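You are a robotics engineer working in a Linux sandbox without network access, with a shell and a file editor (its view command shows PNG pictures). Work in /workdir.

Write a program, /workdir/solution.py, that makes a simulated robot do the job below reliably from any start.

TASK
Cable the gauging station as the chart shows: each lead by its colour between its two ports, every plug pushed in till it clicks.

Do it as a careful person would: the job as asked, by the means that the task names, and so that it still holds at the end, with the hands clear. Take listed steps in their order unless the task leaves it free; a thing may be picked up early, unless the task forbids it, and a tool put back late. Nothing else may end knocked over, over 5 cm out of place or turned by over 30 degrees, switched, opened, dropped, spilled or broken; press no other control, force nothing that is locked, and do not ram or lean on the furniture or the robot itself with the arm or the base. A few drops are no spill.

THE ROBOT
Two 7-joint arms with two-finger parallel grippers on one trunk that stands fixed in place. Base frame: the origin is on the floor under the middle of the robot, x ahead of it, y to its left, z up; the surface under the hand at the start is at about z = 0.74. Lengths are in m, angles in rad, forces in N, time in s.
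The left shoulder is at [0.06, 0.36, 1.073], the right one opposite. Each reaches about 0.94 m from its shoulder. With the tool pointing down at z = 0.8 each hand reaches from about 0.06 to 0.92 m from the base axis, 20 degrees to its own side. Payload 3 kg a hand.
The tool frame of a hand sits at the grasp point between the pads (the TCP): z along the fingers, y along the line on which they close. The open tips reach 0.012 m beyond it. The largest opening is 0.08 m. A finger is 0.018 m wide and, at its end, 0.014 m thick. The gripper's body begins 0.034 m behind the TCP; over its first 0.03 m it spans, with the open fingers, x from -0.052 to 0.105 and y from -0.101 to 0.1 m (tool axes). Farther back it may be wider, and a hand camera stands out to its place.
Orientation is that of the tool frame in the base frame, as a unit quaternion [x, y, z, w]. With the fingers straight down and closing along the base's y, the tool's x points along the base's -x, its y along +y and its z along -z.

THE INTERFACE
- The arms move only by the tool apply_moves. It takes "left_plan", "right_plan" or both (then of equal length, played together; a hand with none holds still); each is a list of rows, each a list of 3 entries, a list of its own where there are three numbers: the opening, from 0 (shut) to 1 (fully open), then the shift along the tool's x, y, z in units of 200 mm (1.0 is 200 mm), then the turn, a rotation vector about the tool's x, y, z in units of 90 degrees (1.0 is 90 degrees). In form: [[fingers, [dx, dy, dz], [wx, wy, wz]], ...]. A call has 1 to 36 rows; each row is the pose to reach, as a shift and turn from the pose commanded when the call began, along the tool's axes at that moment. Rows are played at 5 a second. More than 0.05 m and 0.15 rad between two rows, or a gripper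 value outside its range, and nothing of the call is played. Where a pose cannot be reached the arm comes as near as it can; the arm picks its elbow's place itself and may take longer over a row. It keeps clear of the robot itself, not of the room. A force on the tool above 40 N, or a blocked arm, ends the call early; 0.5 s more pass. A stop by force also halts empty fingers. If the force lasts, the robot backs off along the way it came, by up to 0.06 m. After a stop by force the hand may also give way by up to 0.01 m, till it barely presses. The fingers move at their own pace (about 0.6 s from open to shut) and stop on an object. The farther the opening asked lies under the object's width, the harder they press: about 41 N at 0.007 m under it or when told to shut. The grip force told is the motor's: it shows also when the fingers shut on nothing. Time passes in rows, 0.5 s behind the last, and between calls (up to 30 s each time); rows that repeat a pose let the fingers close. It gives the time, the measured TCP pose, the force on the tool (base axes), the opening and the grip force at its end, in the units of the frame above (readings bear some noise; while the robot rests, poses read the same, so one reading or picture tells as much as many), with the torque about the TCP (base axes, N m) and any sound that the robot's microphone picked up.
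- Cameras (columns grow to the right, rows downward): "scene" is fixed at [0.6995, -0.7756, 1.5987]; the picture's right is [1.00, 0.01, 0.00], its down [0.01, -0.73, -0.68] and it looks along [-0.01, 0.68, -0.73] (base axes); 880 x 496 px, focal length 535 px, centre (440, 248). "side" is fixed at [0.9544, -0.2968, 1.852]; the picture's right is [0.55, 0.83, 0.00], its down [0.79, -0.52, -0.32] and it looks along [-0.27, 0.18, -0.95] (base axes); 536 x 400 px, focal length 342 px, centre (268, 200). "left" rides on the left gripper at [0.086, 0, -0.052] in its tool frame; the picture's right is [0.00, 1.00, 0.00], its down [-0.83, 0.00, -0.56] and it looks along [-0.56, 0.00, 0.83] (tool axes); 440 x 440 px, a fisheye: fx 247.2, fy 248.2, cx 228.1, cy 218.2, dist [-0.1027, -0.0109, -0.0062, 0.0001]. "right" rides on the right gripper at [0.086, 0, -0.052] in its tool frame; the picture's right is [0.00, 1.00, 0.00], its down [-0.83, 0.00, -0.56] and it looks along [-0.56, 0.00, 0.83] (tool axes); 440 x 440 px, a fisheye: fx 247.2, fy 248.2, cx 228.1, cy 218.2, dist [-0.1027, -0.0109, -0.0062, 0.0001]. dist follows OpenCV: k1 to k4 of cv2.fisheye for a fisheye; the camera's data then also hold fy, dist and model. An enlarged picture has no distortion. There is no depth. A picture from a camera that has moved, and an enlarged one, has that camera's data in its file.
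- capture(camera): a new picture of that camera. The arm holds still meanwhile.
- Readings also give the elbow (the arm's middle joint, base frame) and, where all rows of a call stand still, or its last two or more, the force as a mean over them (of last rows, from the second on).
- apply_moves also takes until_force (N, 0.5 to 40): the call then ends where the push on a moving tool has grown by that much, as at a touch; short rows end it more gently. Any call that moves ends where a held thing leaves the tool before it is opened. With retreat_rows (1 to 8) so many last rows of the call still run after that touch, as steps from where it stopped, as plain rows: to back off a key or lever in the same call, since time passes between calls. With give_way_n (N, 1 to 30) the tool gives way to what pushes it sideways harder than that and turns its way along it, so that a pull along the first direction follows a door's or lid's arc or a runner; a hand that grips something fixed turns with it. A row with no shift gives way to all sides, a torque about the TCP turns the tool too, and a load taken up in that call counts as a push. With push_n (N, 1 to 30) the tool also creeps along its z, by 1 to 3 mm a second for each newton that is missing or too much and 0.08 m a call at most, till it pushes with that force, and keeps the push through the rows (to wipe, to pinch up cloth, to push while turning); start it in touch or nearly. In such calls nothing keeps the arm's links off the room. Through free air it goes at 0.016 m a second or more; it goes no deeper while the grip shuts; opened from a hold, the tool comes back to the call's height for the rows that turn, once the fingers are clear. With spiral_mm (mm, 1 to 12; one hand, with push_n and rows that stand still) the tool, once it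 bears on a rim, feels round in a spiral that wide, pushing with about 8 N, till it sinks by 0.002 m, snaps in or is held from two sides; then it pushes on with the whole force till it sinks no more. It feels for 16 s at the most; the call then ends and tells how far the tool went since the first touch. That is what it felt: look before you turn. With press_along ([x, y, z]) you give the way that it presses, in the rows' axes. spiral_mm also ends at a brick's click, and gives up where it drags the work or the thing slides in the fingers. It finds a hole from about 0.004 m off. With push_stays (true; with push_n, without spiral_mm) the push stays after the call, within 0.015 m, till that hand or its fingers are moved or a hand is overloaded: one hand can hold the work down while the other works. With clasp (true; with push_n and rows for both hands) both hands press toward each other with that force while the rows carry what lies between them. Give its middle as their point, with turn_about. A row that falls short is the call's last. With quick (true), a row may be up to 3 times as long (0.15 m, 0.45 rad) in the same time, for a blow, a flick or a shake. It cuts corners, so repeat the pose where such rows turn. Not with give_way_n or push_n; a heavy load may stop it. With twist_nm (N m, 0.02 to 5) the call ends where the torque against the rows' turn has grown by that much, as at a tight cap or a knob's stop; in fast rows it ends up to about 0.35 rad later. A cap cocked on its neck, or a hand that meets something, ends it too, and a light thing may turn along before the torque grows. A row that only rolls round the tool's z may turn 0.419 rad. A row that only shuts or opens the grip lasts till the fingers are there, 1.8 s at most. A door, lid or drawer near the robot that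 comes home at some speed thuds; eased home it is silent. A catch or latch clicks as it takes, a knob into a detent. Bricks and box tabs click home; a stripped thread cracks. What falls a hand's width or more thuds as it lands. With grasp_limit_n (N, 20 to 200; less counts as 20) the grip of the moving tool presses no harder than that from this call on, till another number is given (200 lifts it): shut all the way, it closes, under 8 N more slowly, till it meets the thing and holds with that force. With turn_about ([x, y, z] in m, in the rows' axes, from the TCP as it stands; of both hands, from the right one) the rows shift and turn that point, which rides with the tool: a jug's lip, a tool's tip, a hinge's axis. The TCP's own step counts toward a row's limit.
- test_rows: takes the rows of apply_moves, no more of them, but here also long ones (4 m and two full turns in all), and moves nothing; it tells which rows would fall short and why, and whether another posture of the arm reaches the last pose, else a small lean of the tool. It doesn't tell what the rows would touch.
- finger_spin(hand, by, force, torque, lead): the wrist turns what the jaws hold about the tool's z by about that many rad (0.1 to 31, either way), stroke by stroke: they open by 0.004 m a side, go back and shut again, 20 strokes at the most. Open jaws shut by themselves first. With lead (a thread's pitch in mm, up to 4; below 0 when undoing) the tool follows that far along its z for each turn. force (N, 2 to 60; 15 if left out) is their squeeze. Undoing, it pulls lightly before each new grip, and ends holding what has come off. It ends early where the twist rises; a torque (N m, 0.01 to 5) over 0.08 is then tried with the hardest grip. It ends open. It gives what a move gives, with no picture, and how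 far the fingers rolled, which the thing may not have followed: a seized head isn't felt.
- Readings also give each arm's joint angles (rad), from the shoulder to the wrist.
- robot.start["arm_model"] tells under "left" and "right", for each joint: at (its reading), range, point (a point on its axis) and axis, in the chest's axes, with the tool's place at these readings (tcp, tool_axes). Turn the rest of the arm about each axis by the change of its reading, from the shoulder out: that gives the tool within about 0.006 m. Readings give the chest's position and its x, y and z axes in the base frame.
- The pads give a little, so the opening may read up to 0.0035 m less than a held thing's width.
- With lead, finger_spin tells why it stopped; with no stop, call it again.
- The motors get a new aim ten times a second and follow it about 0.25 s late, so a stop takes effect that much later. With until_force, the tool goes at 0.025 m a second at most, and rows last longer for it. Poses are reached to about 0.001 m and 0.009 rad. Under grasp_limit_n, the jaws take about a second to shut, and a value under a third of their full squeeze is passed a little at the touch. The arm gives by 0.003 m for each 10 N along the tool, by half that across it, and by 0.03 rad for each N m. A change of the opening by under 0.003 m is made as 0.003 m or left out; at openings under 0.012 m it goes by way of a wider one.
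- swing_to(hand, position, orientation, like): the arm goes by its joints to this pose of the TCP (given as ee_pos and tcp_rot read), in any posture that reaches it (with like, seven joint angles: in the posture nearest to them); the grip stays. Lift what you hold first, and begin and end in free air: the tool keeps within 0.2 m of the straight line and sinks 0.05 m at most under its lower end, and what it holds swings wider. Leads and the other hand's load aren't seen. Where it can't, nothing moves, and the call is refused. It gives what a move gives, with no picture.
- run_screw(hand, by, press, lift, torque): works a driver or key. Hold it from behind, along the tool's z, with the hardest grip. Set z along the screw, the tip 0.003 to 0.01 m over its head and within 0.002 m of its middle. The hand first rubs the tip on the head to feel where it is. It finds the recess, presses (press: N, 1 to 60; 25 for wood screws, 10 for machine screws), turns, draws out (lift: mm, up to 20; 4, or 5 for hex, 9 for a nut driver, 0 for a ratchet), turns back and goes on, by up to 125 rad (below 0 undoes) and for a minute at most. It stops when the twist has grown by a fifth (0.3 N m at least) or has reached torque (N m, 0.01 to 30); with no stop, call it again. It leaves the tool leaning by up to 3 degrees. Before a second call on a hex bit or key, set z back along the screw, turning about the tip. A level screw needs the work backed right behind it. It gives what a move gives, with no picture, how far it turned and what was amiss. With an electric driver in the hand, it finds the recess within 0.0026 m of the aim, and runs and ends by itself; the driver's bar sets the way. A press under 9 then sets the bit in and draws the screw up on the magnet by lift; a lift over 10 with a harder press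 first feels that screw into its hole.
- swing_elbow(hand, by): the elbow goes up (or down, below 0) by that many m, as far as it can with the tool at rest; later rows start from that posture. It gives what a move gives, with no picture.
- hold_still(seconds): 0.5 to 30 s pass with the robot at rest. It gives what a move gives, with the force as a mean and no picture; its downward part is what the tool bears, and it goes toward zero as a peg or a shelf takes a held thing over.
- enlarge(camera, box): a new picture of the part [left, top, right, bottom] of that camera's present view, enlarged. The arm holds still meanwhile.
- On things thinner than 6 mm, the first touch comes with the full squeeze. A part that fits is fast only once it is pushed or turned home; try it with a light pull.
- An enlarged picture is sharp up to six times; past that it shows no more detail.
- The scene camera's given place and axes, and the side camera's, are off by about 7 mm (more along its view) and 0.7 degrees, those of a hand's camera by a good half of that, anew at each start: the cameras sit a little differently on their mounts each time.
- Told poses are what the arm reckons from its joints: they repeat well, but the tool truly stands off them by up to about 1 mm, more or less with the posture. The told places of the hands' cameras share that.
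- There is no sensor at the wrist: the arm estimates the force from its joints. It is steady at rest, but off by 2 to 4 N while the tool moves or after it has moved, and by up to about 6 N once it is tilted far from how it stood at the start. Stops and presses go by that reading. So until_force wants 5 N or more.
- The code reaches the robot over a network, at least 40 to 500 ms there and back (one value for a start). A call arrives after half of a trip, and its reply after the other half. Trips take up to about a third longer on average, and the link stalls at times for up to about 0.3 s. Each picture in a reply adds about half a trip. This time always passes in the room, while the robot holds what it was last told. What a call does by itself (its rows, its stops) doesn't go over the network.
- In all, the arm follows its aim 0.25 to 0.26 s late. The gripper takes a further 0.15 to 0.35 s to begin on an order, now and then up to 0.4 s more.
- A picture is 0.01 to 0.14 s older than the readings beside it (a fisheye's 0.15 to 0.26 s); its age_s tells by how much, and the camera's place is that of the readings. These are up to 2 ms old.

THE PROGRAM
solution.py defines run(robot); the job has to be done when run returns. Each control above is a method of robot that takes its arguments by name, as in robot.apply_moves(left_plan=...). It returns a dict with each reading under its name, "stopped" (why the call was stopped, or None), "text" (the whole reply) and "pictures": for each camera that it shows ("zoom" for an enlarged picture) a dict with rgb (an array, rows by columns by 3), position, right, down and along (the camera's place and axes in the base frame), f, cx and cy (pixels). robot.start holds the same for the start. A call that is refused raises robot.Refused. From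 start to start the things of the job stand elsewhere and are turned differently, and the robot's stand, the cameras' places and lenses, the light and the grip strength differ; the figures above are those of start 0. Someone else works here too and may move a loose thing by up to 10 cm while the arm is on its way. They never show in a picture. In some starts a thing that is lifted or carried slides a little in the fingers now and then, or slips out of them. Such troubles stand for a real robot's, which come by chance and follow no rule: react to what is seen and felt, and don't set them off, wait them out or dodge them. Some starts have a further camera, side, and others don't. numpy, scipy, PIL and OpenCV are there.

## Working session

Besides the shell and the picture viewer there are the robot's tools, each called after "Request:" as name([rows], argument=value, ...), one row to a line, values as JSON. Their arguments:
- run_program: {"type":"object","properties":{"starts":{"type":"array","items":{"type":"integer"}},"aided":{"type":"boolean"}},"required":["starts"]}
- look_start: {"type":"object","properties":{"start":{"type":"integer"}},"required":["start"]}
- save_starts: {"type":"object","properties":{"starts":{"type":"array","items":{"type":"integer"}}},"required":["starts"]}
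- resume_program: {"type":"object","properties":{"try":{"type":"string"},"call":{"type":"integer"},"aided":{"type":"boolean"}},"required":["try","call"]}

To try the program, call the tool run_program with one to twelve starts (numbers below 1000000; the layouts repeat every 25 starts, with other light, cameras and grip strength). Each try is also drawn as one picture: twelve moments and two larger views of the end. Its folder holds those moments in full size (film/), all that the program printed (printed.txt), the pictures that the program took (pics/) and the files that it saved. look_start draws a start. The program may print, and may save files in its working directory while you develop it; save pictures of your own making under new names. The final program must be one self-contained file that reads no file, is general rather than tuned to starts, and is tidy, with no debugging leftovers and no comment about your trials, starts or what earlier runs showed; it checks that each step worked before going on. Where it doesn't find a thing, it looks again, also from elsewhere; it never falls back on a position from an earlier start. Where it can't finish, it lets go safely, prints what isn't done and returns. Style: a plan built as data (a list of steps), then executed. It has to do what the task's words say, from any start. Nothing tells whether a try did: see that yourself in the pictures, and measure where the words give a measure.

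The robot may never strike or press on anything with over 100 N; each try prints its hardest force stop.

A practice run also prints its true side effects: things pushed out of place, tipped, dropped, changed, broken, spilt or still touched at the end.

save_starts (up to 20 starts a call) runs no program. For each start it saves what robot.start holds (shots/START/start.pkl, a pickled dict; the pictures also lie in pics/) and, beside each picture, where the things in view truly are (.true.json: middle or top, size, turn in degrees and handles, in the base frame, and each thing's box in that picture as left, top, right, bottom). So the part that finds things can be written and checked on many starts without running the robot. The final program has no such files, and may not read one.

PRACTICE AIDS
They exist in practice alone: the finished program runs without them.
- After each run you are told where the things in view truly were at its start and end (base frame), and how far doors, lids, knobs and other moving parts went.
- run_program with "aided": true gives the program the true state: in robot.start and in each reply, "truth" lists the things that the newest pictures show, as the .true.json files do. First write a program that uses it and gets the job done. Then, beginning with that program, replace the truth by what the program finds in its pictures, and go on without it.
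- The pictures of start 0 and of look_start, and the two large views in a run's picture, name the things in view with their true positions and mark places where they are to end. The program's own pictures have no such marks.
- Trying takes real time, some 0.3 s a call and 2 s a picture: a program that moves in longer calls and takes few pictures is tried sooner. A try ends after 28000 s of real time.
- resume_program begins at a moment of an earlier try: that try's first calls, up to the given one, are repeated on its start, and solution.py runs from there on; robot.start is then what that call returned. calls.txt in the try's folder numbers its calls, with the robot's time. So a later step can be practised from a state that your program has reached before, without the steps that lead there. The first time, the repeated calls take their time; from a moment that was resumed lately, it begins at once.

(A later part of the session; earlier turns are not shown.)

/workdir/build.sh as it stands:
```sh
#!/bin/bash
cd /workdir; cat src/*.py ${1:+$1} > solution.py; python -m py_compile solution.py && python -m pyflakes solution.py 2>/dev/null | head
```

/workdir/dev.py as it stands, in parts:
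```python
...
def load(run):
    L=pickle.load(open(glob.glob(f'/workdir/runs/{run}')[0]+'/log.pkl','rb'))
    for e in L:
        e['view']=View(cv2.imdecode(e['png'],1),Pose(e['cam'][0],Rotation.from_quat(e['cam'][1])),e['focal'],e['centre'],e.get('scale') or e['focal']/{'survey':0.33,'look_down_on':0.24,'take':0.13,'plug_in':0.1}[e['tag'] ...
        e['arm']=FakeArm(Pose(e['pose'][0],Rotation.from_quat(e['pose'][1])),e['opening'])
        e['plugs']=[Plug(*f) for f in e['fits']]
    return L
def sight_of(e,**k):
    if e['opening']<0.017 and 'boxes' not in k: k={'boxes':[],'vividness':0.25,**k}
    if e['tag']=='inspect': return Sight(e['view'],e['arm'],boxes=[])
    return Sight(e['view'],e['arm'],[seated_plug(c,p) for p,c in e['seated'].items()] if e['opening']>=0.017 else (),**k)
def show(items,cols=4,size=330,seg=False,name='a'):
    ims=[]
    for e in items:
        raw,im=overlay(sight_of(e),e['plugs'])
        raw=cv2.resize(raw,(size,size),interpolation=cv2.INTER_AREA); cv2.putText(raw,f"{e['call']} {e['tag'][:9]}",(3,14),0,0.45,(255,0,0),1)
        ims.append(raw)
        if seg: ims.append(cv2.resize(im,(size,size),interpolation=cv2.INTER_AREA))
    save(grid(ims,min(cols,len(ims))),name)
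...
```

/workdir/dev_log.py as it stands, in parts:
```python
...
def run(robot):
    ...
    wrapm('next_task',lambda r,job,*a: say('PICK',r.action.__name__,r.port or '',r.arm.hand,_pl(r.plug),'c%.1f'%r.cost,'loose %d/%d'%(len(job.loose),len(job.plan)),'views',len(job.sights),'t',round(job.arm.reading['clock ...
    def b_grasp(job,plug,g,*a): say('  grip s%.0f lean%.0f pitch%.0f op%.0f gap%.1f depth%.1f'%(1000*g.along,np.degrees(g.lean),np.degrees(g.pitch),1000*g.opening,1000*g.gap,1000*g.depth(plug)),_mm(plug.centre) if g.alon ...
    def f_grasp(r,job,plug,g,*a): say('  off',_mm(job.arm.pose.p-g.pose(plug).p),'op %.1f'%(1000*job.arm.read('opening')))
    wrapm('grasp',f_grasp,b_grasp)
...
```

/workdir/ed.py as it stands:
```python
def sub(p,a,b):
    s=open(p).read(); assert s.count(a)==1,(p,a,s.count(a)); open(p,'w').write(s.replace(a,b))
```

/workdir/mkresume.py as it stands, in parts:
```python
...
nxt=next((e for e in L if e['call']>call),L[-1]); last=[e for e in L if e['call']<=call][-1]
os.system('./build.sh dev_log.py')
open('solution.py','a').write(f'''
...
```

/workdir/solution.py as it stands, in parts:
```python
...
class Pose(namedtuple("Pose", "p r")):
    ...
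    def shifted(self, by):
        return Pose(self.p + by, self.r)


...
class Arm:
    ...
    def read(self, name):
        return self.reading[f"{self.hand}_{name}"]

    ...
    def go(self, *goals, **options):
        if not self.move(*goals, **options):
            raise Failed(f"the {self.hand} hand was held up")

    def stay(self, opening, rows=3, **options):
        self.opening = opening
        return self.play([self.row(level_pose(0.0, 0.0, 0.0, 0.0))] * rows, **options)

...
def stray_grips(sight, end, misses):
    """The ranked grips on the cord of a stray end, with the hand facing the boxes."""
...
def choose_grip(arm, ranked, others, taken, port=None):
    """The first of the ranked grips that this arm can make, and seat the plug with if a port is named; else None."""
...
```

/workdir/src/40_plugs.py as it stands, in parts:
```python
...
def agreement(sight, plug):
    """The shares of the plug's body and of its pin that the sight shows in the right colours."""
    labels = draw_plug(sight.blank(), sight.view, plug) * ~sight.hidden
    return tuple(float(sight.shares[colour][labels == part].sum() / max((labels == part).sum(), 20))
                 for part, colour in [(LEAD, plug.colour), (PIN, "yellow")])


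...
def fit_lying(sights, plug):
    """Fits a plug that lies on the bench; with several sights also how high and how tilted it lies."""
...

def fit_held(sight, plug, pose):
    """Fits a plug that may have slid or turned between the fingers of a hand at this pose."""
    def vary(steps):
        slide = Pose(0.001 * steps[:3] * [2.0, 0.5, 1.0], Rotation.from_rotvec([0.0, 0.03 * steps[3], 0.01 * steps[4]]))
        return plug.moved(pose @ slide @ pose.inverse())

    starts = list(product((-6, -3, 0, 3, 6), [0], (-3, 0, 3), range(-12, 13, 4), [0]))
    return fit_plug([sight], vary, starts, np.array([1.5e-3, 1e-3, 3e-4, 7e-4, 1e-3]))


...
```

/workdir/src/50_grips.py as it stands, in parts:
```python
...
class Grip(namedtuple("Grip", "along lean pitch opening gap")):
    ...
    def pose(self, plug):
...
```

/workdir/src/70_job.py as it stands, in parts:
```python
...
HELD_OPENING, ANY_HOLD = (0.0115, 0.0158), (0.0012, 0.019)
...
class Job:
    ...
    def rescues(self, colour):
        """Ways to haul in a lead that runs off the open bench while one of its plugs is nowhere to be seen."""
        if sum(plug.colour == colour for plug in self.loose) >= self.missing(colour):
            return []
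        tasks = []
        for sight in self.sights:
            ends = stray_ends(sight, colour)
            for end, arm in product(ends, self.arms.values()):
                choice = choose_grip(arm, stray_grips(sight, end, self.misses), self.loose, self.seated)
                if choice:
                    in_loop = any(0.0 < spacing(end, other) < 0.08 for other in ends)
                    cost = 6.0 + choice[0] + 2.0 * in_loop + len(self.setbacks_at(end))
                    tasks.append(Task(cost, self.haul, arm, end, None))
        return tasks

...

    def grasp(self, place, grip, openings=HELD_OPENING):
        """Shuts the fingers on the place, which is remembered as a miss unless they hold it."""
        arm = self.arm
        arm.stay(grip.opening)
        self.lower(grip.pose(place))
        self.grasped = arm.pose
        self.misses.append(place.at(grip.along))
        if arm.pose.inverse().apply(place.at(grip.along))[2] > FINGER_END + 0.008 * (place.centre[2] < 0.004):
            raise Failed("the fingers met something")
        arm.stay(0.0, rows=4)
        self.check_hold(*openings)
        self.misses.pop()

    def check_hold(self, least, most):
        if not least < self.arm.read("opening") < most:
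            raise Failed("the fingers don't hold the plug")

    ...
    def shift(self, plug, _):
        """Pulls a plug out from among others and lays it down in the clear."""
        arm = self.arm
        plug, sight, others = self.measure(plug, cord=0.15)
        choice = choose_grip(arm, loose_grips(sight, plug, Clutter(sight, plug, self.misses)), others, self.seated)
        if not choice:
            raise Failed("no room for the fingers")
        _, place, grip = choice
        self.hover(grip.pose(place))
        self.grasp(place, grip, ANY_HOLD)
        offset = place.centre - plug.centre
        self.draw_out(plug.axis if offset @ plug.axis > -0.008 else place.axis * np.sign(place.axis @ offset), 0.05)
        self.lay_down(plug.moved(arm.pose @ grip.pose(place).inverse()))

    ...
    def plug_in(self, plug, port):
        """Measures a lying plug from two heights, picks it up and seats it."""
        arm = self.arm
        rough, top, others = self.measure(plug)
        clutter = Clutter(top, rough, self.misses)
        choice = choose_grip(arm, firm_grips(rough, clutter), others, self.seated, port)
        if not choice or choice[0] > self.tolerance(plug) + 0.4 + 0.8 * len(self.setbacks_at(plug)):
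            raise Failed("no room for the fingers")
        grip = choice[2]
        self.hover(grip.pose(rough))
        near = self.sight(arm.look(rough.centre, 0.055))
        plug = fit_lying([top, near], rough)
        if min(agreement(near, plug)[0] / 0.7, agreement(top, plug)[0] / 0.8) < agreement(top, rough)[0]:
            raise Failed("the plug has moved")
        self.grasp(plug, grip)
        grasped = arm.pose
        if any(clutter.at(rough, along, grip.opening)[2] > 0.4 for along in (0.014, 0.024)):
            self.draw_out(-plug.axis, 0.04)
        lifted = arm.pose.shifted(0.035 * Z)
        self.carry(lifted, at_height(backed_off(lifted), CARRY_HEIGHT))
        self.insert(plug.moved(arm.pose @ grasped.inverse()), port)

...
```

```bash
cd /workdir && cat > a.py <<'E'
from dev import *
L=load('026_start32')
it=[e for e in L if e['call'] in (15,16,105,106,107) or 120<=e['call']<=132 or 168<=e['call']<=194]
print([(e['call'],e['tag'],np.round(e['view'].pose.p*1000)) for e in it])
show(it[:12],cols=4,size=400)
E
python a.py
```

```text
[(107, 'haul', array([-89., 197., 253.])), (122, 'survey', array([-150.,  134.,  340.])), (124, 'survey', array([-207.,  -78.,  340.])), (126, 'measure', array([-152.,  -25.,  257.])), (128, 'survey', array([-150.,  133.,  339.])), (130, 'survey', array([-207.,  -78.,  339.])), (132, 'measure', array([-144.,    8.,  258.])), (169, 'survey', array([-206.,  -77.,  340.])), (171, 'measure', array([-157.,  -21.,  256.])), (174, 'plug_in', array([-103.,   12.,  121.])), (187, 'survey', array([-150.,  133.,  340.])), (189, 'survey', array([-207.,  -77.,  340.])), (191, 'measure', array([-161.,  -40.,  256.])), (194, 'plug_in', array([-157.,  -18.,  121.]))]
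```

View /workdir/v/a.png

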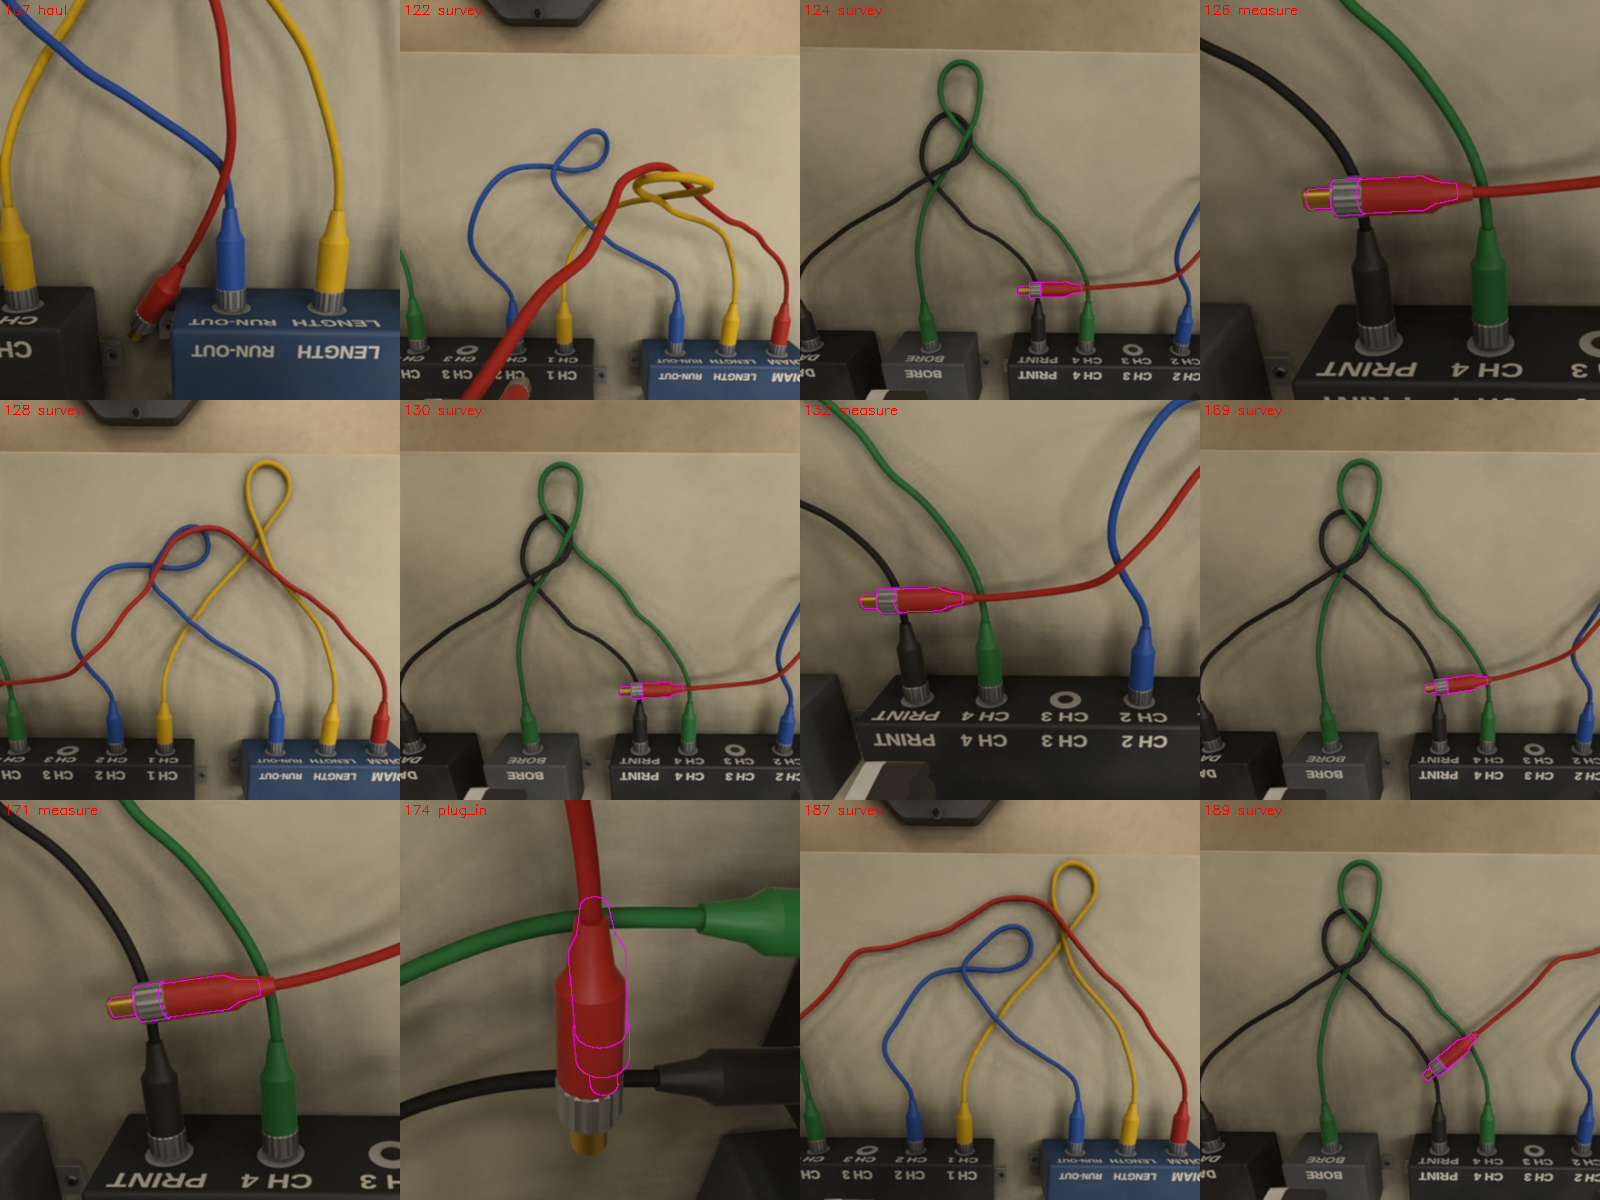

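```bash
cd /workdir && cp -r src src_bak_027 && cat ed.py && cat > a.py <<'E'
from ed import sub
sub('src/40_plugs.py','''def fit_held(sight, plug, pose):''','''def at_true_height(plug, first, second):
    """A plug from the first sight, raised along its line of sight if the second shows that it rests on cords."""
    ray = first.view.pose.p - plug.centre
    options = [plug._replace(centre=plug.centre + rise * ray / ray[2]) for rise in np.r_[0:1, 10:44:4] / 1000.0]
    return max(options, key=lambda option: sum(agreement(second, option)) + 0.35 * (option is options[0]))


def fit_held(sight, plug, pose):''')
E
python a.py; cat > a.py <<'E'
from dev import *
import os
n=0
for d in sorted(glob.glob('runs/02[3-7]*')+glob.glob('runs/019*')):
    L=load(os.path.basename(d))
    for a,b in zip(L,L[1:]):
        if a['tag']=='measure' and b['tag']=='plug_in' and a['plugs']:
            top,near=sight_of(a),sight_of(b); r=a['plugs'][0]; n+=1
            p=at_true_height(r,top,near)
            if p.centre[2]>0.008:
                f=fit_lying([top,near],p); o=b['plugs'][0]
                print(d[5:],b['call'],r.colour,'h',round(p.centre[2]*1000),'new',np.round(f.centre*1000),np.round(np.degrees(f.tilt)),np.round(agreement(near,f),2),np.round(agreement(top,f),2),'old',np.round(o.centre*1000),np.round(agreement(near,o),2),np.round(agreement(top,o),2))
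print(n)
E
time python a.py
```

```text
def sub(p,a,b):
    s=open(p).read(); assert s.count(a)==1,(p,a,s.count(a)); open(p,'w').write(s.replace(a,b))
026_start32 174 red h 37 new [-73. -78.  37.] 2.0 [0.98 0.89] [0.96 0.9 ] old [-64. -87.  12.] [0.9 0. ] [0.88 0.99]
026_start32 194 red h 29 new [-99. -84.  29.] 3.0 [0.98 0.97] [0.95 0.92] old [-93. -90.   8.] [0.98 0.  ] [0.96 0.95]
287
real	0m29.774s
user	0m28.743s
sys	0m0.617s
```

```bash
cd /workdir && cat > a.py <<'E'
from ed import sub
J='src/70_job.py'
sub(J,'plug = fit_lying([top, near], rough)','plug = fit_lying([top, near], at_true_height(rough, top, near))')
sub(J,'''    def grasp(self, place, grip, openings=HELD_OPENING):
        """Shuts the fingers on the place, which is remembered as a miss unless they hold it."""
''','''    def grasp(self, place, grip, firmly=True):
        """Shuts the fingers on the place, which is remembered as a miss unless they hold it. Where any hold will
        do and they meet nothing, they try higher up, as a lead may hang in the air."""
''')
sub(J,'''        arm.stay(0.0, rows=4)
        self.check_hold(*openings)
''','''        arm.stay(0.0, rows=4)
        while not firmly and arm.read("opening") < ANY_HOLD[0] and arm.pose.p[2] < self.grasped.p[2] + 0.021:
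            arm.stay(grip.opening)
            arm.go(arm.pose.shifted(0.014 * Z), step=0.004)
            arm.stay(0.0, rows=4)
        self.check_hold(*(HELD_OPENING if firmly else ANY_HOLD))
''')
s=open(J).read().replace('self.grasp(place, grip, ANY_HOLD)','self.grasp(place, grip, firmly=False)'); open(J,'w').write(s)
sub(J,'''                choice = choose_grip(arm, stray_grips(sight, end, self.misses), self.loose, self.seated)
                if choice:
''','''                choice = choose_grip(arm, stray_grips(sight, end, self.misses), self.loose, self.seated)
                if choice and arm.side * end.centre[1] > -0.1:
''')
sub('dev_log.py','def b_grasp(job,plug,g,*a):','def b_grasp(job,plug,g,*a,**k):')
sub('dev_log.py','def f_grasp(r,job,plug,g,*a):','def f_grasp(r,job,plug,g,*a,**k):')
E
python a.py; ./build.sh dev_log.py; grep -c . solution.py
```

```text
1302
```

Request:
run_program(starts=[57,68,70,73,81,90,93,82,51,52,55,61])

```text
start 57: the program ran to its end; ended at 800 s after 384 calls; force stops 0; side effects: none; picture: runs/028_start57/film.png
truly, at the start (base frame, m): red lead middle [0.616, 0.204, 0.744]; red plug middle [0.676, 0.074, 0.747], turned 36.0 degrees; red plug middle [0.714, 0.082, 0.747], turned 30.0 degrees; yellow lead middle [0.752, 0.312, 0.743]; yellow plug middle [0.705, 0.173, 0.747], turned -22.0 degrees; yellow plug middle [0.745, 0.159, 0.747], turned -22.0 degrees; blue lead middle [0.558, 0.214, 0.744]; blue plug middle [0.547, 0.065, 0.747], turned 4.0 degrees; blue plug middle [0.59, 0.065, 0.747], turned 2.0 degrees; green lead middle [0.58, -0.306, 0.743]; green plug middle [0.591, -0.155, 0.748], turned 73.0 degrees; green plug middle [0.632, -0.164, 0.747], turned -15.0 degrees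; black lead middle [0.557, -0.208, 0.743]; black plug middle [0.606, -0.065, 0.747], turned -30.0 degrees; black plug middle [0.643, -0.085, 0.747], turned -30.0 degrees
truly, at the end (base frame, m): red lead middle [0.635, 0.185, 0.757]; red plug middle [0.76, 0.03, 0.774], turned 84.0 degrees; red plug middle [0.76, 0.335, 0.774], turned -87.0 degrees; yellow lead middle [0.641, 0.206, 0.751]; yellow plug middle [0.76, 0.285, 0.774], turned -89.0 degrees; yellow plug middle [0.76, 0.126, 0.774], turned -84.0 degrees; blue lead middle [0.627, 0.153, 0.758]; blue plug middle [0.76, 0.235, 0.774], turned -73.0 degrees; blue plug middle [0.76, 0.078, 0.774], turned -67.0 degrees; green lead middle [0.628, -0.114, 0.757]; green plug middle [0.76, -0.175, 0.774], turned -101.0 degrees; green plug middle [0.76, -0.018, 0.774], turned -89.0 degrees; black lead middle [0.647, -0.168, 0.759]; black plug middle [0.76, -0.294, 0.774], turned 111.0 degrees; black plug middle [0.76, -0.066, 0.774], turned 102.0 degrees
seated 10 calls 384 real 453

start 68: the program ran to its end; ended at 2085 s after 893 calls; force stops 2, the hardest at 40 N; side effects: none; picture: runs/028_start68/film.png
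truly, at the start (base frame, m): red lead middle [0.673, 0.118, 0.745]; red plug middle [0.598, -0.012, 0.747], turned -21.0 degrees; red plug middle [0.628, -0.026, 0.748], turned 65.0 degrees; yellow lead middle [0.65, 0.121, 0.745]; yellow plug middle [0.695, -0.029, 0.747], turned 23.0 degrees; yellow plug middle [0.733, 0.001, 0.747], turned 15.0 degrees; blue lead middle [0.572, 0.245, 0.743]; blue plug middle [0.559, 0.092, 0.747], turned -3.0 degrees; blue plug middle [0.586, 0.099, 0.748], turned 82.0 degrees; green lead middle [0.527, -0.265, 0.741]; green plug middle [0.557, -0.117, 0.747], turned 0.0 degrees; green plug middle [0.597, -0.131, 0.747], turned -66.0 degrees; black lead middle [0.746, -0.362, 0.743]; black plug middle [0.71, -0.215, 0.747], turned 3.0 degrees; black plug middle [0.752, -0.211, 0.747], turned 3.0 degrees
truly, at the end (base frame, m): red lead middle [0.678, 0.076, 0.77]; red plug middle [0.76, 0.235, 0.774], turned 91.0 degrees; red plug middle [0.76, -0.069, 0.774], turned 135.0 degrees; yellow lead middle [0.657, 0.073, 0.758]; yellow plug middle [0.76, 0.185, 0.774], turned -96.0 degrees; yellow plug middle [0.76, 0.026, 0.774], turned 32.0 degrees; blue lead middle [0.663, 0.052, 0.764]; blue plug middle [0.76, 0.135, 0.773], turned 89.0 degrees; blue plug middle [0.76, -0.022, 0.774], turned -83.0 degrees; green lead middle [0.648, -0.2, 0.755]; green plug middle [0.76, -0.275, 0.774], turned -88.0 degrees; green plug middle [0.759, -0.117, 0.774], turned 14.0 degrees; black lead middle [0.639, -0.28, 0.755]; black plug middle [0.76, -0.395, 0.774], turned -4.0 degrees; black plug middle [0.76, -0.166, 0.775], turned -2.0 degrees
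seated 10 calls 893 real 1114

start 70: the program ran to its end; ended at 834 s after 329 calls; force stops 0; side effects: none; picture: runs/028_start70/film.png
truly, at the start (base frame, m): red lead middle [0.611, 0.208, 0.748]; red plug middle [0.619, 0.063, 0.747], turned 6.0 degrees; red plug middle [0.661, 0.068, 0.747], turned 3.0 degrees; yellow lead middle [0.744, 0.313, 0.743]; yellow plug middle [0.702, 0.168, 0.747], turned -11.0 degrees; yellow plug middle [0.743, 0.162, 0.747], turned -11.0 degrees; blue lead middle [0.613, 0.316, 0.743]; blue plug middle [0.561, 0.174, 0.747], turned -16.0 degrees; blue plug middle [0.602, 0.166, 0.747], turned -14.0 degrees; green lead middle [0.691, -0.176, 0.743]; green plug middle [0.658, -0.031, 0.747], turned 0.0 degrees; green plug middle [0.698, -0.024, 0.747], turned -2.0 degrees; black lead middle [0.717, -0.268, 0.744]; black plug middle [0.683, -0.126, 0.747], turned 6.0 degrees; black plug middle [0.728, -0.112, 0.747], turned -3.0 degrees
truly, at the end (base frame, m): red lead middle [0.647, 0.186, 0.76]; red plug middle [0.759, 0.031, 0.773], turned -94.0 degrees; red plug middle [0.76, 0.335, 0.774], turned -52.0 degrees; yellow lead middle [0.629, 0.217, 0.755]; yellow plug middle [0.76, 0.285, 0.774], turned -89.0 degrees; yellow plug middle [0.76, 0.127, 0.774], turned -89.0 degrees; blue lead middle [0.626, 0.159, 0.757]; blue plug middle [0.76, 0.235, 0.774], turned -35.0 degrees; blue plug middle [0.76, 0.078, 0.774], turned 23.0 degrees; green lead middle [0.617, -0.096, 0.755]; green plug middle [0.76, -0.018, 0.774], turned 34.0 degrees; green plug middle [0.76, -0.175, 0.774], turned -91.0 degrees; black lead middle [0.623, -0.18, 0.755]; black plug middle [0.76, -0.066, 0.774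], turned 133.0 degrees; black plug middle [0.76, -0.295, 0.774], turned -160.0 degrees
seated 10 calls 329 real 463

start 73: the program ran to its end; ended at 933 s after 421 calls; force stops 0; side effects: none; picture: runs/028_start73/film.png
truly, at the start (base frame, m): red lead middle [0.722, 0.177, 0.745]; red plug middle [0.664, 0.043, 0.747], turned -25.0 degrees; red plug middle [0.703, 0.028, 0.747], turned -25.0 degrees; yellow lead middle [0.694, 0.298, 0.743]; yellow plug middle [0.692, 0.147, 0.747], turned 0.0 degrees; yellow plug middle [0.733, 0.152, 0.747], turned 5.0 degrees; blue lead middle [0.549, 0.347, 0.743]; blue plug middle [0.567, 0.197, 0.747], turned 12.0 degrees; blue plug middle [0.608, 0.208, 0.747], turned 12.0 degrees; green lead middle [0.58, -0.171, 0.744]; green plug middle [0.568, -0.021, 0.747], turned -3.0 degrees; green plug middle [0.603, -0.022, 0.747], turned -10.0 degrees; black lead middle [0.616, -0.204, 0.744]; black plug middle [0.655, -0.061, 0.747], turned -20.0 degrees; black plug middle [0.693, -0.07, 0.747], turned -27.0 degrees
truly, at the end (base frame, m): red lead middle [0.679, 0.211, 0.762]; red plug middle [0.76, 0.031, 0.774], turned 84.0 degrees; red plug middle [0.76, 0.335, 0.774], turned -98.0 degrees; yellow lead middle [0.638, 0.239, 0.753]; yellow plug middle [0.76, 0.126, 0.774], turned -90.0 degrees; yellow plug middle [0.76, 0.285, 0.774], turned -148.0 degrees; blue lead middle [0.628, 0.161, 0.755]; blue plug middle [0.76, 0.235, 0.774], turned 145.0 degrees; blue plug middle [0.76, 0.078, 0.774], turned 89.0 degrees; green lead middle [0.63, -0.103, 0.757]; green plug middle [0.76, -0.175, 0.774], turned 135.0 degrees; green plug middle [0.76, -0.018, 0.773], turned -167.0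 degrees; black lead middle [0.623, -0.175, 0.755]; black plug middle [0.76, -0.066, 0.774], turned 43.0 degrees; black plug middle [0.76, -0.295, 0.774], turned 6.0 degrees
seated 10 calls 421 real 506

start 81: the program ran to its end; ended at 691 s after 291 calls; force stops 0; side effects: none; picture: runs/028_start81/film.png
truly, at the start (base frame, m): red lead middle [0.661, 0.245, 0.744]; red plug middle [0.618, 0.104, 0.747], turned -4.0 degrees; red plug middle [0.659, 0.089, 0.747], turned -13.0 degrees; yellow lead middle [0.669, 0.332, 0.746]; yellow plug middle [0.714, 0.189, 0.748], turned 108.0 degrees; yellow plug middle [0.753, 0.206, 0.747], turned 23.0 degrees; blue lead middle [0.573, 0.408, 0.743]; blue plug middle [0.542, 0.271, 0.747], turned 3.0 degrees; blue plug middle [0.583, 0.249, 0.747], turned -4.0 degrees; green lead middle [0.547, -0.257, 0.743]; green plug middle [0.553, -0.106, 0.747], turned -13.0 degrees; green plug middle [0.594, -0.114, 0.747], turned -13.0 degrees; black lead middle [0.682, -0.238, 0.743]; black plug middle [0.687, -0.087, 0.747], turned -12.0 degrees; black plug middle [0.728, -0.094, 0.747], turned -12.0 degrees
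truly, at the end (base frame, m): red lead middle [0.659, 0.187, 0.76]; red plug middle [0.76, 0.03, 0.774], turned 10.0 degrees; red plug middle [0.76, 0.335, 0.774], turned -40.0 degrees; yellow lead middle [0.624, 0.198, 0.758]; yellow plug middle [0.76, 0.285, 0.774], turned -87.0 degrees; yellow plug middle [0.76, 0.126, 0.774], turned 69.0 degrees; blue lead middle [0.629, 0.18, 0.755]; blue plug middle [0.759, 0.236, 0.773], turned 2.0 degrees; blue plug middle [0.76, 0.078, 0.774], turned 87.0 degrees; green lead middle [0.663, -0.162, 0.769]; green plug middle [0.76, -0.175, 0.774], turned -1.0 degrees; green plug middle [0.76, -0.019, 0.774], turned -87.0 degrees; black lead middle [0.626, -0.179, 0.756]; black plug middle [0.76, -0.066, 0.774], turned -85.0 degrees; black plug middle [0.76, -0.294, 0.774], turned -91.0 degrees
seated 10 calls 291 real 397

start 90: the program ran to its end; ended at 998 s after 377 calls; force stops 0; side effects: none; picture: runs/028_start90/film.png
truly, at the start (base frame, m): red lead middle [0.616, 0.205, 0.743]; red plug middle [0.667, 0.062, 0.747], turned 22.0 degrees; red plug middle [0.704, 0.082, 0.747], turned 24.0 degrees; yellow lead middle [0.71, 0.347, 0.743]; yellow plug middle [0.716, 0.195, 0.747], turned 7.0 degrees; yellow plug middle [0.757, 0.203, 0.747], turned 7.0 degrees; blue lead middle [0.537, 0.354, 0.744]; blue plug middle [0.557, 0.204, 0.747], turned 15.0 degrees; blue plug middle [0.597, 0.216, 0.748], turned 96.0 degrees; green lead middle [0.614, -0.231, 0.743]; green plug middle [0.585, -0.083, 0.747], turned 0.0 degrees; green plug middle [0.627, -0.081, 0.747], turned 0.0 degrees; black lead middle [0.687, -0.192, 0.743]; black plug middle [0.68, -0.04, 0.747], turned -8.0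 degrees; black plug middle [0.722, -0.044, 0.747], turned -8.0 degrees
truly, at the end (base frame, m): red lead middle [0.651, 0.177, 0.765]; red plug middle [0.76, 0.335, 0.774], turned -32.0 degrees; red plug middle [0.76, 0.031, 0.774], turned -100.0 degrees; yellow lead middle [0.626, 0.206, 0.756]; yellow plug middle [0.76, 0.285, 0.774], turned -85.0 degrees; yellow plug middle [0.76, 0.126, 0.774], turned -90.0 degrees; blue lead middle [0.627, 0.175, 0.761]; blue plug middle [0.76, 0.235, 0.774], turned 142.0 degrees; blue plug middle [0.76, 0.078, 0.774], turned 158.0 degrees; green lead middle [0.626, -0.097, 0.755]; green plug middle [0.76, -0.175, 0.774], turned -3.0 degrees; green plug middle [0.76, -0.018, 0.774], turned 51.0 degrees; black lead middle [0.623, -0.179, 0.757]; black plug middle [0.76, -0.066, 0.774], turned 19.0 degrees; black plug middle [0.76, -0.295, 0.774], turned -88.0 degrees
seated 10 calls 377 real 471

start 93: the program ran to its end; ended at 1382 s after 522 calls; force stops 0; side effects: none; picture: runs/028_start93/film.png
truly, at the start (base frame, m): red lead middle [0.673, 0.117, 0.745]; red plug middle [0.598, -0.012, 0.747], turned -21.0 degrees; red plug middle [0.628, -0.026, 0.748], turned 65.0 degrees; yellow lead middle [0.65, 0.121, 0.745]; yellow plug middle [0.694, -0.029, 0.747], turned 23.0 degrees; yellow plug middle [0.733, 0.001, 0.747], turned 15.0 degrees; blue lead middle [0.572, 0.245, 0.743]; blue plug middle [0.559, 0.092, 0.747], turned -3.0 degrees; blue plug middle [0.586, 0.099, 0.748], turned 82.0 degrees; green lead middle [0.527, -0.265, 0.741]; green plug middle [0.557, -0.117, 0.747], turned 0.0 degrees; green plug middle [0.597, -0.131, 0.747], turned -67.0 degrees; black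 lead middle [0.745, -0.362, 0.743]; black plug middle [0.71, -0.215, 0.747], turned 3.0 degrees; black plug middle [0.752, -0.211, 0.747], turned 3.0 degrees
truly, at the end (base frame, m): red lead middle [0.699, 0.073, 0.771]; red plug middle [0.76, -0.07, 0.774], turned 90.0 degrees; red plug middle [0.76, 0.235, 0.774], turned 94.0 degrees; yellow lead middle [0.671, 0.126, 0.764]; yellow plug middle [0.76, 0.026, 0.773], turned 90.0 degrees; yellow plug middle [0.76, 0.185, 0.774], turned -87.0 degrees; blue lead middle [0.692, 0.105, 0.769]; blue plug middle [0.76, 0.135, 0.773], turned -13.0 degrees; blue plug middle [0.76, -0.021, 0.773], turned -76.0 degrees; green lead middle [0.626, -0.197, 0.754]; green plug middle [0.76, -0.275, 0.774], turned 152.0 degrees; green plug middle [0.76, -0.118, 0.774], turned 82.0 degrees; black lead middle [0.637, -0.28, 0.758]; black plug middle [0.76, -0.395, 0.774], turned -85.0 degrees; black plug middle [0.76, -0.166, 0.774], turned 23.0 degrees
seated 10 calls 522 real 806

start 82: the program ran to its end; ended at 979 s after 418 calls; force stops 0; side effects: none; picture: runs/028_start82/film.png
truly, at the start (base frame, m): red lead middle [0.616, 0.204, 0.744]; red plug middle [0.676, 0.074, 0.747], turned 36.0 degrees; red plug middle [0.714, 0.082, 0.747], turned 30.0 degrees; yellow lead middle [0.752, 0.312, 0.743]; yellow plug middle [0.705, 0.173, 0.747], turned -22.0 degrees; yellow plug middle [0.745, 0.159, 0.747], turned -22.0 degrees; blue lead middle [0.558, 0.214, 0.744]; blue plug middle [0.547, 0.065, 0.747], turned 4.0 degrees; blue plug middle [0.59, 0.065, 0.747], turned 2.0 degrees; green lead middle [0.58, -0.306, 0.743]; green plug middle [0.591, -0.155, 0.748], turned 73.0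 degrees; green plug middle [0.632, -0.164, 0.747], turned -15.0 degrees; black lead middle [0.557, -0.208, 0.743]; black plug middle [0.606, -0.065, 0.747], turned -30.0 degrees; black plug middle [0.643, -0.085, 0.747], turned -30.0 degrees
truly, at the end (base frame, m): red lead middle [0.633, 0.185, 0.776]; red plug middle [0.76, 0.031, 0.774], turned -105.0 degrees; red plug middle [0.76, 0.335, 0.774], turned -85.0 degrees; yellow lead middle [0.634, 0.201, 0.759]; yellow plug middle [0.76, 0.285, 0.774], turned -88.0 degrees; yellow plug middle [0.76, 0.126, 0.773], turned -60.0 degrees; blue lead middle [0.67, 0.105, 0.775]; blue plug middle [0.76, 0.235, 0.774], turned 72.0 degrees; blue plug middle [0.76, 0.078, 0.774], turned 90.0 degrees; green lead middle [0.627, -0.114, 0.758]; green plug middle [0.76, -0.175, 0.774], turned 87.0 degrees; green plug middle [0.76, -0.018, 0.774], turned -48.0 degrees; black lead middle [0.646, -0.168, 0.759]; black plug middle [0.76, -0.294, 0.774], turned 100.0 degrees; black plug middle [0.76, -0.066, 0.774], turned 129.0 degrees
seated 10 calls 418 real 551

start 51: the program ran to its end; ended at 634 s after 284 calls; force stops 0; side effects: none; picture: runs/028_start51/film.png
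truly, at the start (base frame, m): red lead middle [0.663, 0.199, 0.743]; red plug middle [0.634, 0.051, 0.747], turned -7.0 degrees; red plug middle [0.675, 0.048, 0.747], turned -3.0 degrees; yellow lead middle [0.681, 0.305, 0.747]; yellow plug middle [0.66, 0.144, 0.747], turned 5.0 degrees; yellow plug middle [0.71, 0.17, 0.747], turned -9.0 degrees; blue lead middle [0.667, 0.325, 0.744]; blue plug middle [0.565, 0.213, 0.747], turned -35.0 degrees; blue plug middle [0.602, 0.191, 0.748], turned 52.0 degrees; green lead middle [0.521, -0.27, 0.74]; green plug middle [0.57, -0.127, 0.747], turned 57.0 degrees; green plug middle [0.608, -0.146, 0.747], turned 175.0 degrees; black lead middle [0.647, -0.184, 0.743]; black plug middle [0.698, -0.042, 0.747], turned -31.0 degrees; black plug middle [0.736, -0.061, 0.747], turned -31.0 degrees
truly, at the end (base frame, m): red lead middle [0.695, 0.205, 0.766]; red plug middle [0.76, 0.03, 0.774], turned 140.0 degrees; red plug middle [0.76, 0.335, 0.774], turned -71.0 degrees; yellow lead middle [0.618, 0.184, 0.757]; yellow plug middle [0.76, 0.126, 0.774], turned 161.0 degrees; yellow plug middle [0.76, 0.285, 0.774], turned -86.0 degrees; blue lead middle [0.627, 0.167, 0.757]; blue plug middle [0.76, 0.235, 0.774], turned 65.0 degrees; blue plug middle [0.76, 0.078, 0.774], turned 157.0 degrees; green lead middle [0.628, -0.104, 0.758]; green plug middle [0.76, -0.175, 0.774], turned -67.0 degrees; green plug middle [0.76, -0.018, 0.774], turned -86.0 degrees; black lead middle [0.623, -0.173, 0.755]; black plug middle [0.76, -0.067, 0.774], turned -178.0 degrees; black plug middle [0.76, -0.295, 0.774], turned -90.0 degrees
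seated 10 calls 284 real 345

start 52: the program ran to its end; ended at 871 s after 328 calls; force stops 0; side effects: none; picture: runs/028_start52/film.png
truly, at the start (base frame, m): red lead middle [0.634, 0.248, 0.744]; red plug middle [0.614, 0.096, 0.747], turned 11.0 degrees; red plug middle [0.654, 0.106, 0.747], turned 12.0 degrees; yellow lead middle [0.74, 0.259, 0.743]; yellow plug middle [0.7, 0.116, 0.747], turned -16.0 degrees; yellow plug middle [0.74, 0.106, 0.747], turned -16.0 degrees; blue lead middle [0.64, 0.376, 0.743]; blue plug middle [0.571, 0.242, 0.747], turned -22.0 degrees; blue plug middle [0.61, 0.228, 0.747], turned -21.0 degrees; green lead middle [0.654, -0.13, 0.743]; green plug middle [0.687, -0.021, 0.747], turned 17.0 degrees; green plug middle [0.727, -0.008, 0.747], turned 15.0 degrees; black lead middle [0.712, -0.291, 0.743]; black plug middle [0.676, -0.144, 0.747], turned 0.0 degrees; black plug middle [0.718, -0.14, 0.747], turned 3.0 degrees
truly, at the end (base frame, m): red lead middle [0.652, 0.185, 0.759]; red plug middle [0.76, 0.03, 0.774], turned 120.0 degrees; red plug middle [0.76, 0.335, 0.774], turned 55.0 degrees; yellow lead middle [0.647, 0.235, 0.754]; yellow plug middle [0.76, 0.285, 0.774], turned -87.0 degrees; yellow plug middle [0.76, 0.126, 0.774], turned -90.0 degrees; blue lead middle [0.628, 0.177, 0.756]; blue plug middle [0.76, 0.235, 0.774], turned 59.0 degrees; blue plug middle [0.76, 0.078, 0.774], turned 61.0 degrees; green lead middle [0.644, -0.058, 0.756]; green plug middle [0.76, -0.018, 0.774], turned 103.0 degrees; green plug middle [0.76, -0.175, 0.774], turned -92.0 degrees; black lead middle [0.68, -0.212, 0.761]; black plug middle [0.76, -0.066, 0.774], turned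 88.0 degrees; black plug middle [0.76, -0.295, 0.774], turned -90.0 degrees
seated 10 calls 328 real 435

start 55: the program ran to its end; ended at 892 s after 360 calls; force stops 0; side effects: none; picture: runs/028_start55/film.png
truly, at the start (base frame, m): red lead middle [0.65, 0.275, 0.747]; red plug middle [0.57, 0.155, 0.747], turned -30.0 degrees; red plug middle [0.607, 0.135, 0.747], turned -32.0 degrees; yellow lead middle [0.69, 0.377, 0.743]; yellow plug middle [0.657, 0.23, 0.747], turned -7.0 degrees; yellow plug middle [0.699, 0.226, 0.747], turned -8.0 degrees; blue lead middle [0.62, 0.403, 0.743]; blue plug middle [0.564, 0.263, 0.747], turned -17.0 degrees; blue plug middle [0.604, 0.252, 0.747], turned -31.0 degrees; green lead middle [0.656, -0.023, 0.743]; green plug middle [0.691, 0.093, 0.747], turned 9.0 degrees; green plug middle [0.733, 0.101, 0.747], turned 7.0 degrees; black lead middle [0.71, -0.193, 0.743]; black plug middle [0.668, -0.047, 0.747], turned 5.0 degrees; black plug middle [0.71, -0.041, 0.747], turned 5.0 degrees
truly, at the end (base frame, m): red lead middle [0.685, 0.314, 0.758]; red plug middle [0.76, 0.435, 0.774], turned -51.0 degrees; red plug middle [0.76, 0.13, 0.774], turned -86.0 degrees; yellow lead middle [0.697, 0.364, 0.753]; yellow plug middle [0.76, 0.385, 0.773], turned 47.0 degrees; yellow plug middle [0.76, 0.226, 0.774], turned -86.0 degrees; blue lead middle [0.641, 0.295, 0.758]; blue plug middle [0.76, 0.335, 0.774], turned -1.0 degrees; blue plug middle [0.76, 0.178, 0.774], turned -59.0 degrees; green lead middle [0.722, 0.019, 0.757]; green plug middle [0.76, -0.075, 0.774], turned 73.0 degrees; green plug middle [0.76, 0.082, 0.774], turned -86.0 degrees; black lead middle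 [0.627, -0.07, 0.755]; black plug middle [0.759, 0.034, 0.773], turned -95.0 degrees; black plug middle [0.76, -0.195, 0.774], turned -86.0 degrees
seated 10 calls 360 real 465

start 61: the program ran to its end; ended at 803 s after 378 calls; force stops 0; side effects: none; picture: runs/028_start61/film.png
truly, at the start (base frame, m): red lead middle [0.699, 0.256, 0.746]; red plug middle [0.645, 0.12, 0.747], turned -17.0 degrees; red plug middle [0.686, 0.11, 0.747], turned -19.0 degrees; yellow lead middle [0.659, 0.351, 0.743]; yellow plug middle [0.66, 0.2, 0.747], turned 2.0 degrees; yellow plug middle [0.701, 0.206, 0.747], turned 5.0 degrees; blue lead middle [0.634, 0.427, 0.745]; blue plug middle [0.578, 0.288, 0.747], turned -17.0 degrees; blue plug middle [0.616, 0.277, 0.747], turned 59.0 degrees; green lead middle [0.555, -0.13, 0.743]; green plug middle [0.555, 0.021, 0.747], turned -11.0 degrees; green plug middle [0.596, 0.016, 0.747], turned -11.0 degrees; black lead middle [0.693, -0.141, 0.743]; black plug middle [0.686, 0.01, 0.747], turned -8.0 degrees; black plug middle [0.727, 0.006, 0.747], turned -8.0 degrees
truly, at the end (base frame, m): red lead middle [0.692, 0.256, 0.766]; red plug middle [0.76, 0.081, 0.774], turned 4.0 degrees; red plug middle [0.76, 0.385, 0.774], turned -83.0 degrees; yellow lead middle [0.621, 0.263, 0.753]; yellow plug middle [0.76, 0.176, 0.774], turned 111.0 degrees; yellow plug middle [0.76, 0.335, 0.774], turned 60.0 degrees; blue lead middle [0.626, 0.21, 0.757]; blue plug middle [0.76, 0.286, 0.774], turned 47.0 degrees; blue plug middle [0.76, 0.128, 0.774], turned 163.0 degrees; green lead middle [0.626, -0.046, 0.755]; green plug middle [0.76, -0.125, 0.774], turned 88.0 degrees; green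 plug middle [0.76, 0.032, 0.774], turned -90.0 degrees; black lead middle [0.711, -0.178, 0.754]; black plug middle [0.76, -0.245, 0.774], turned -87.0 degrees; black plug middle [0.76, -0.016, 0.774], turned -47.0 degrees
seated 10 calls 378 real 458
```

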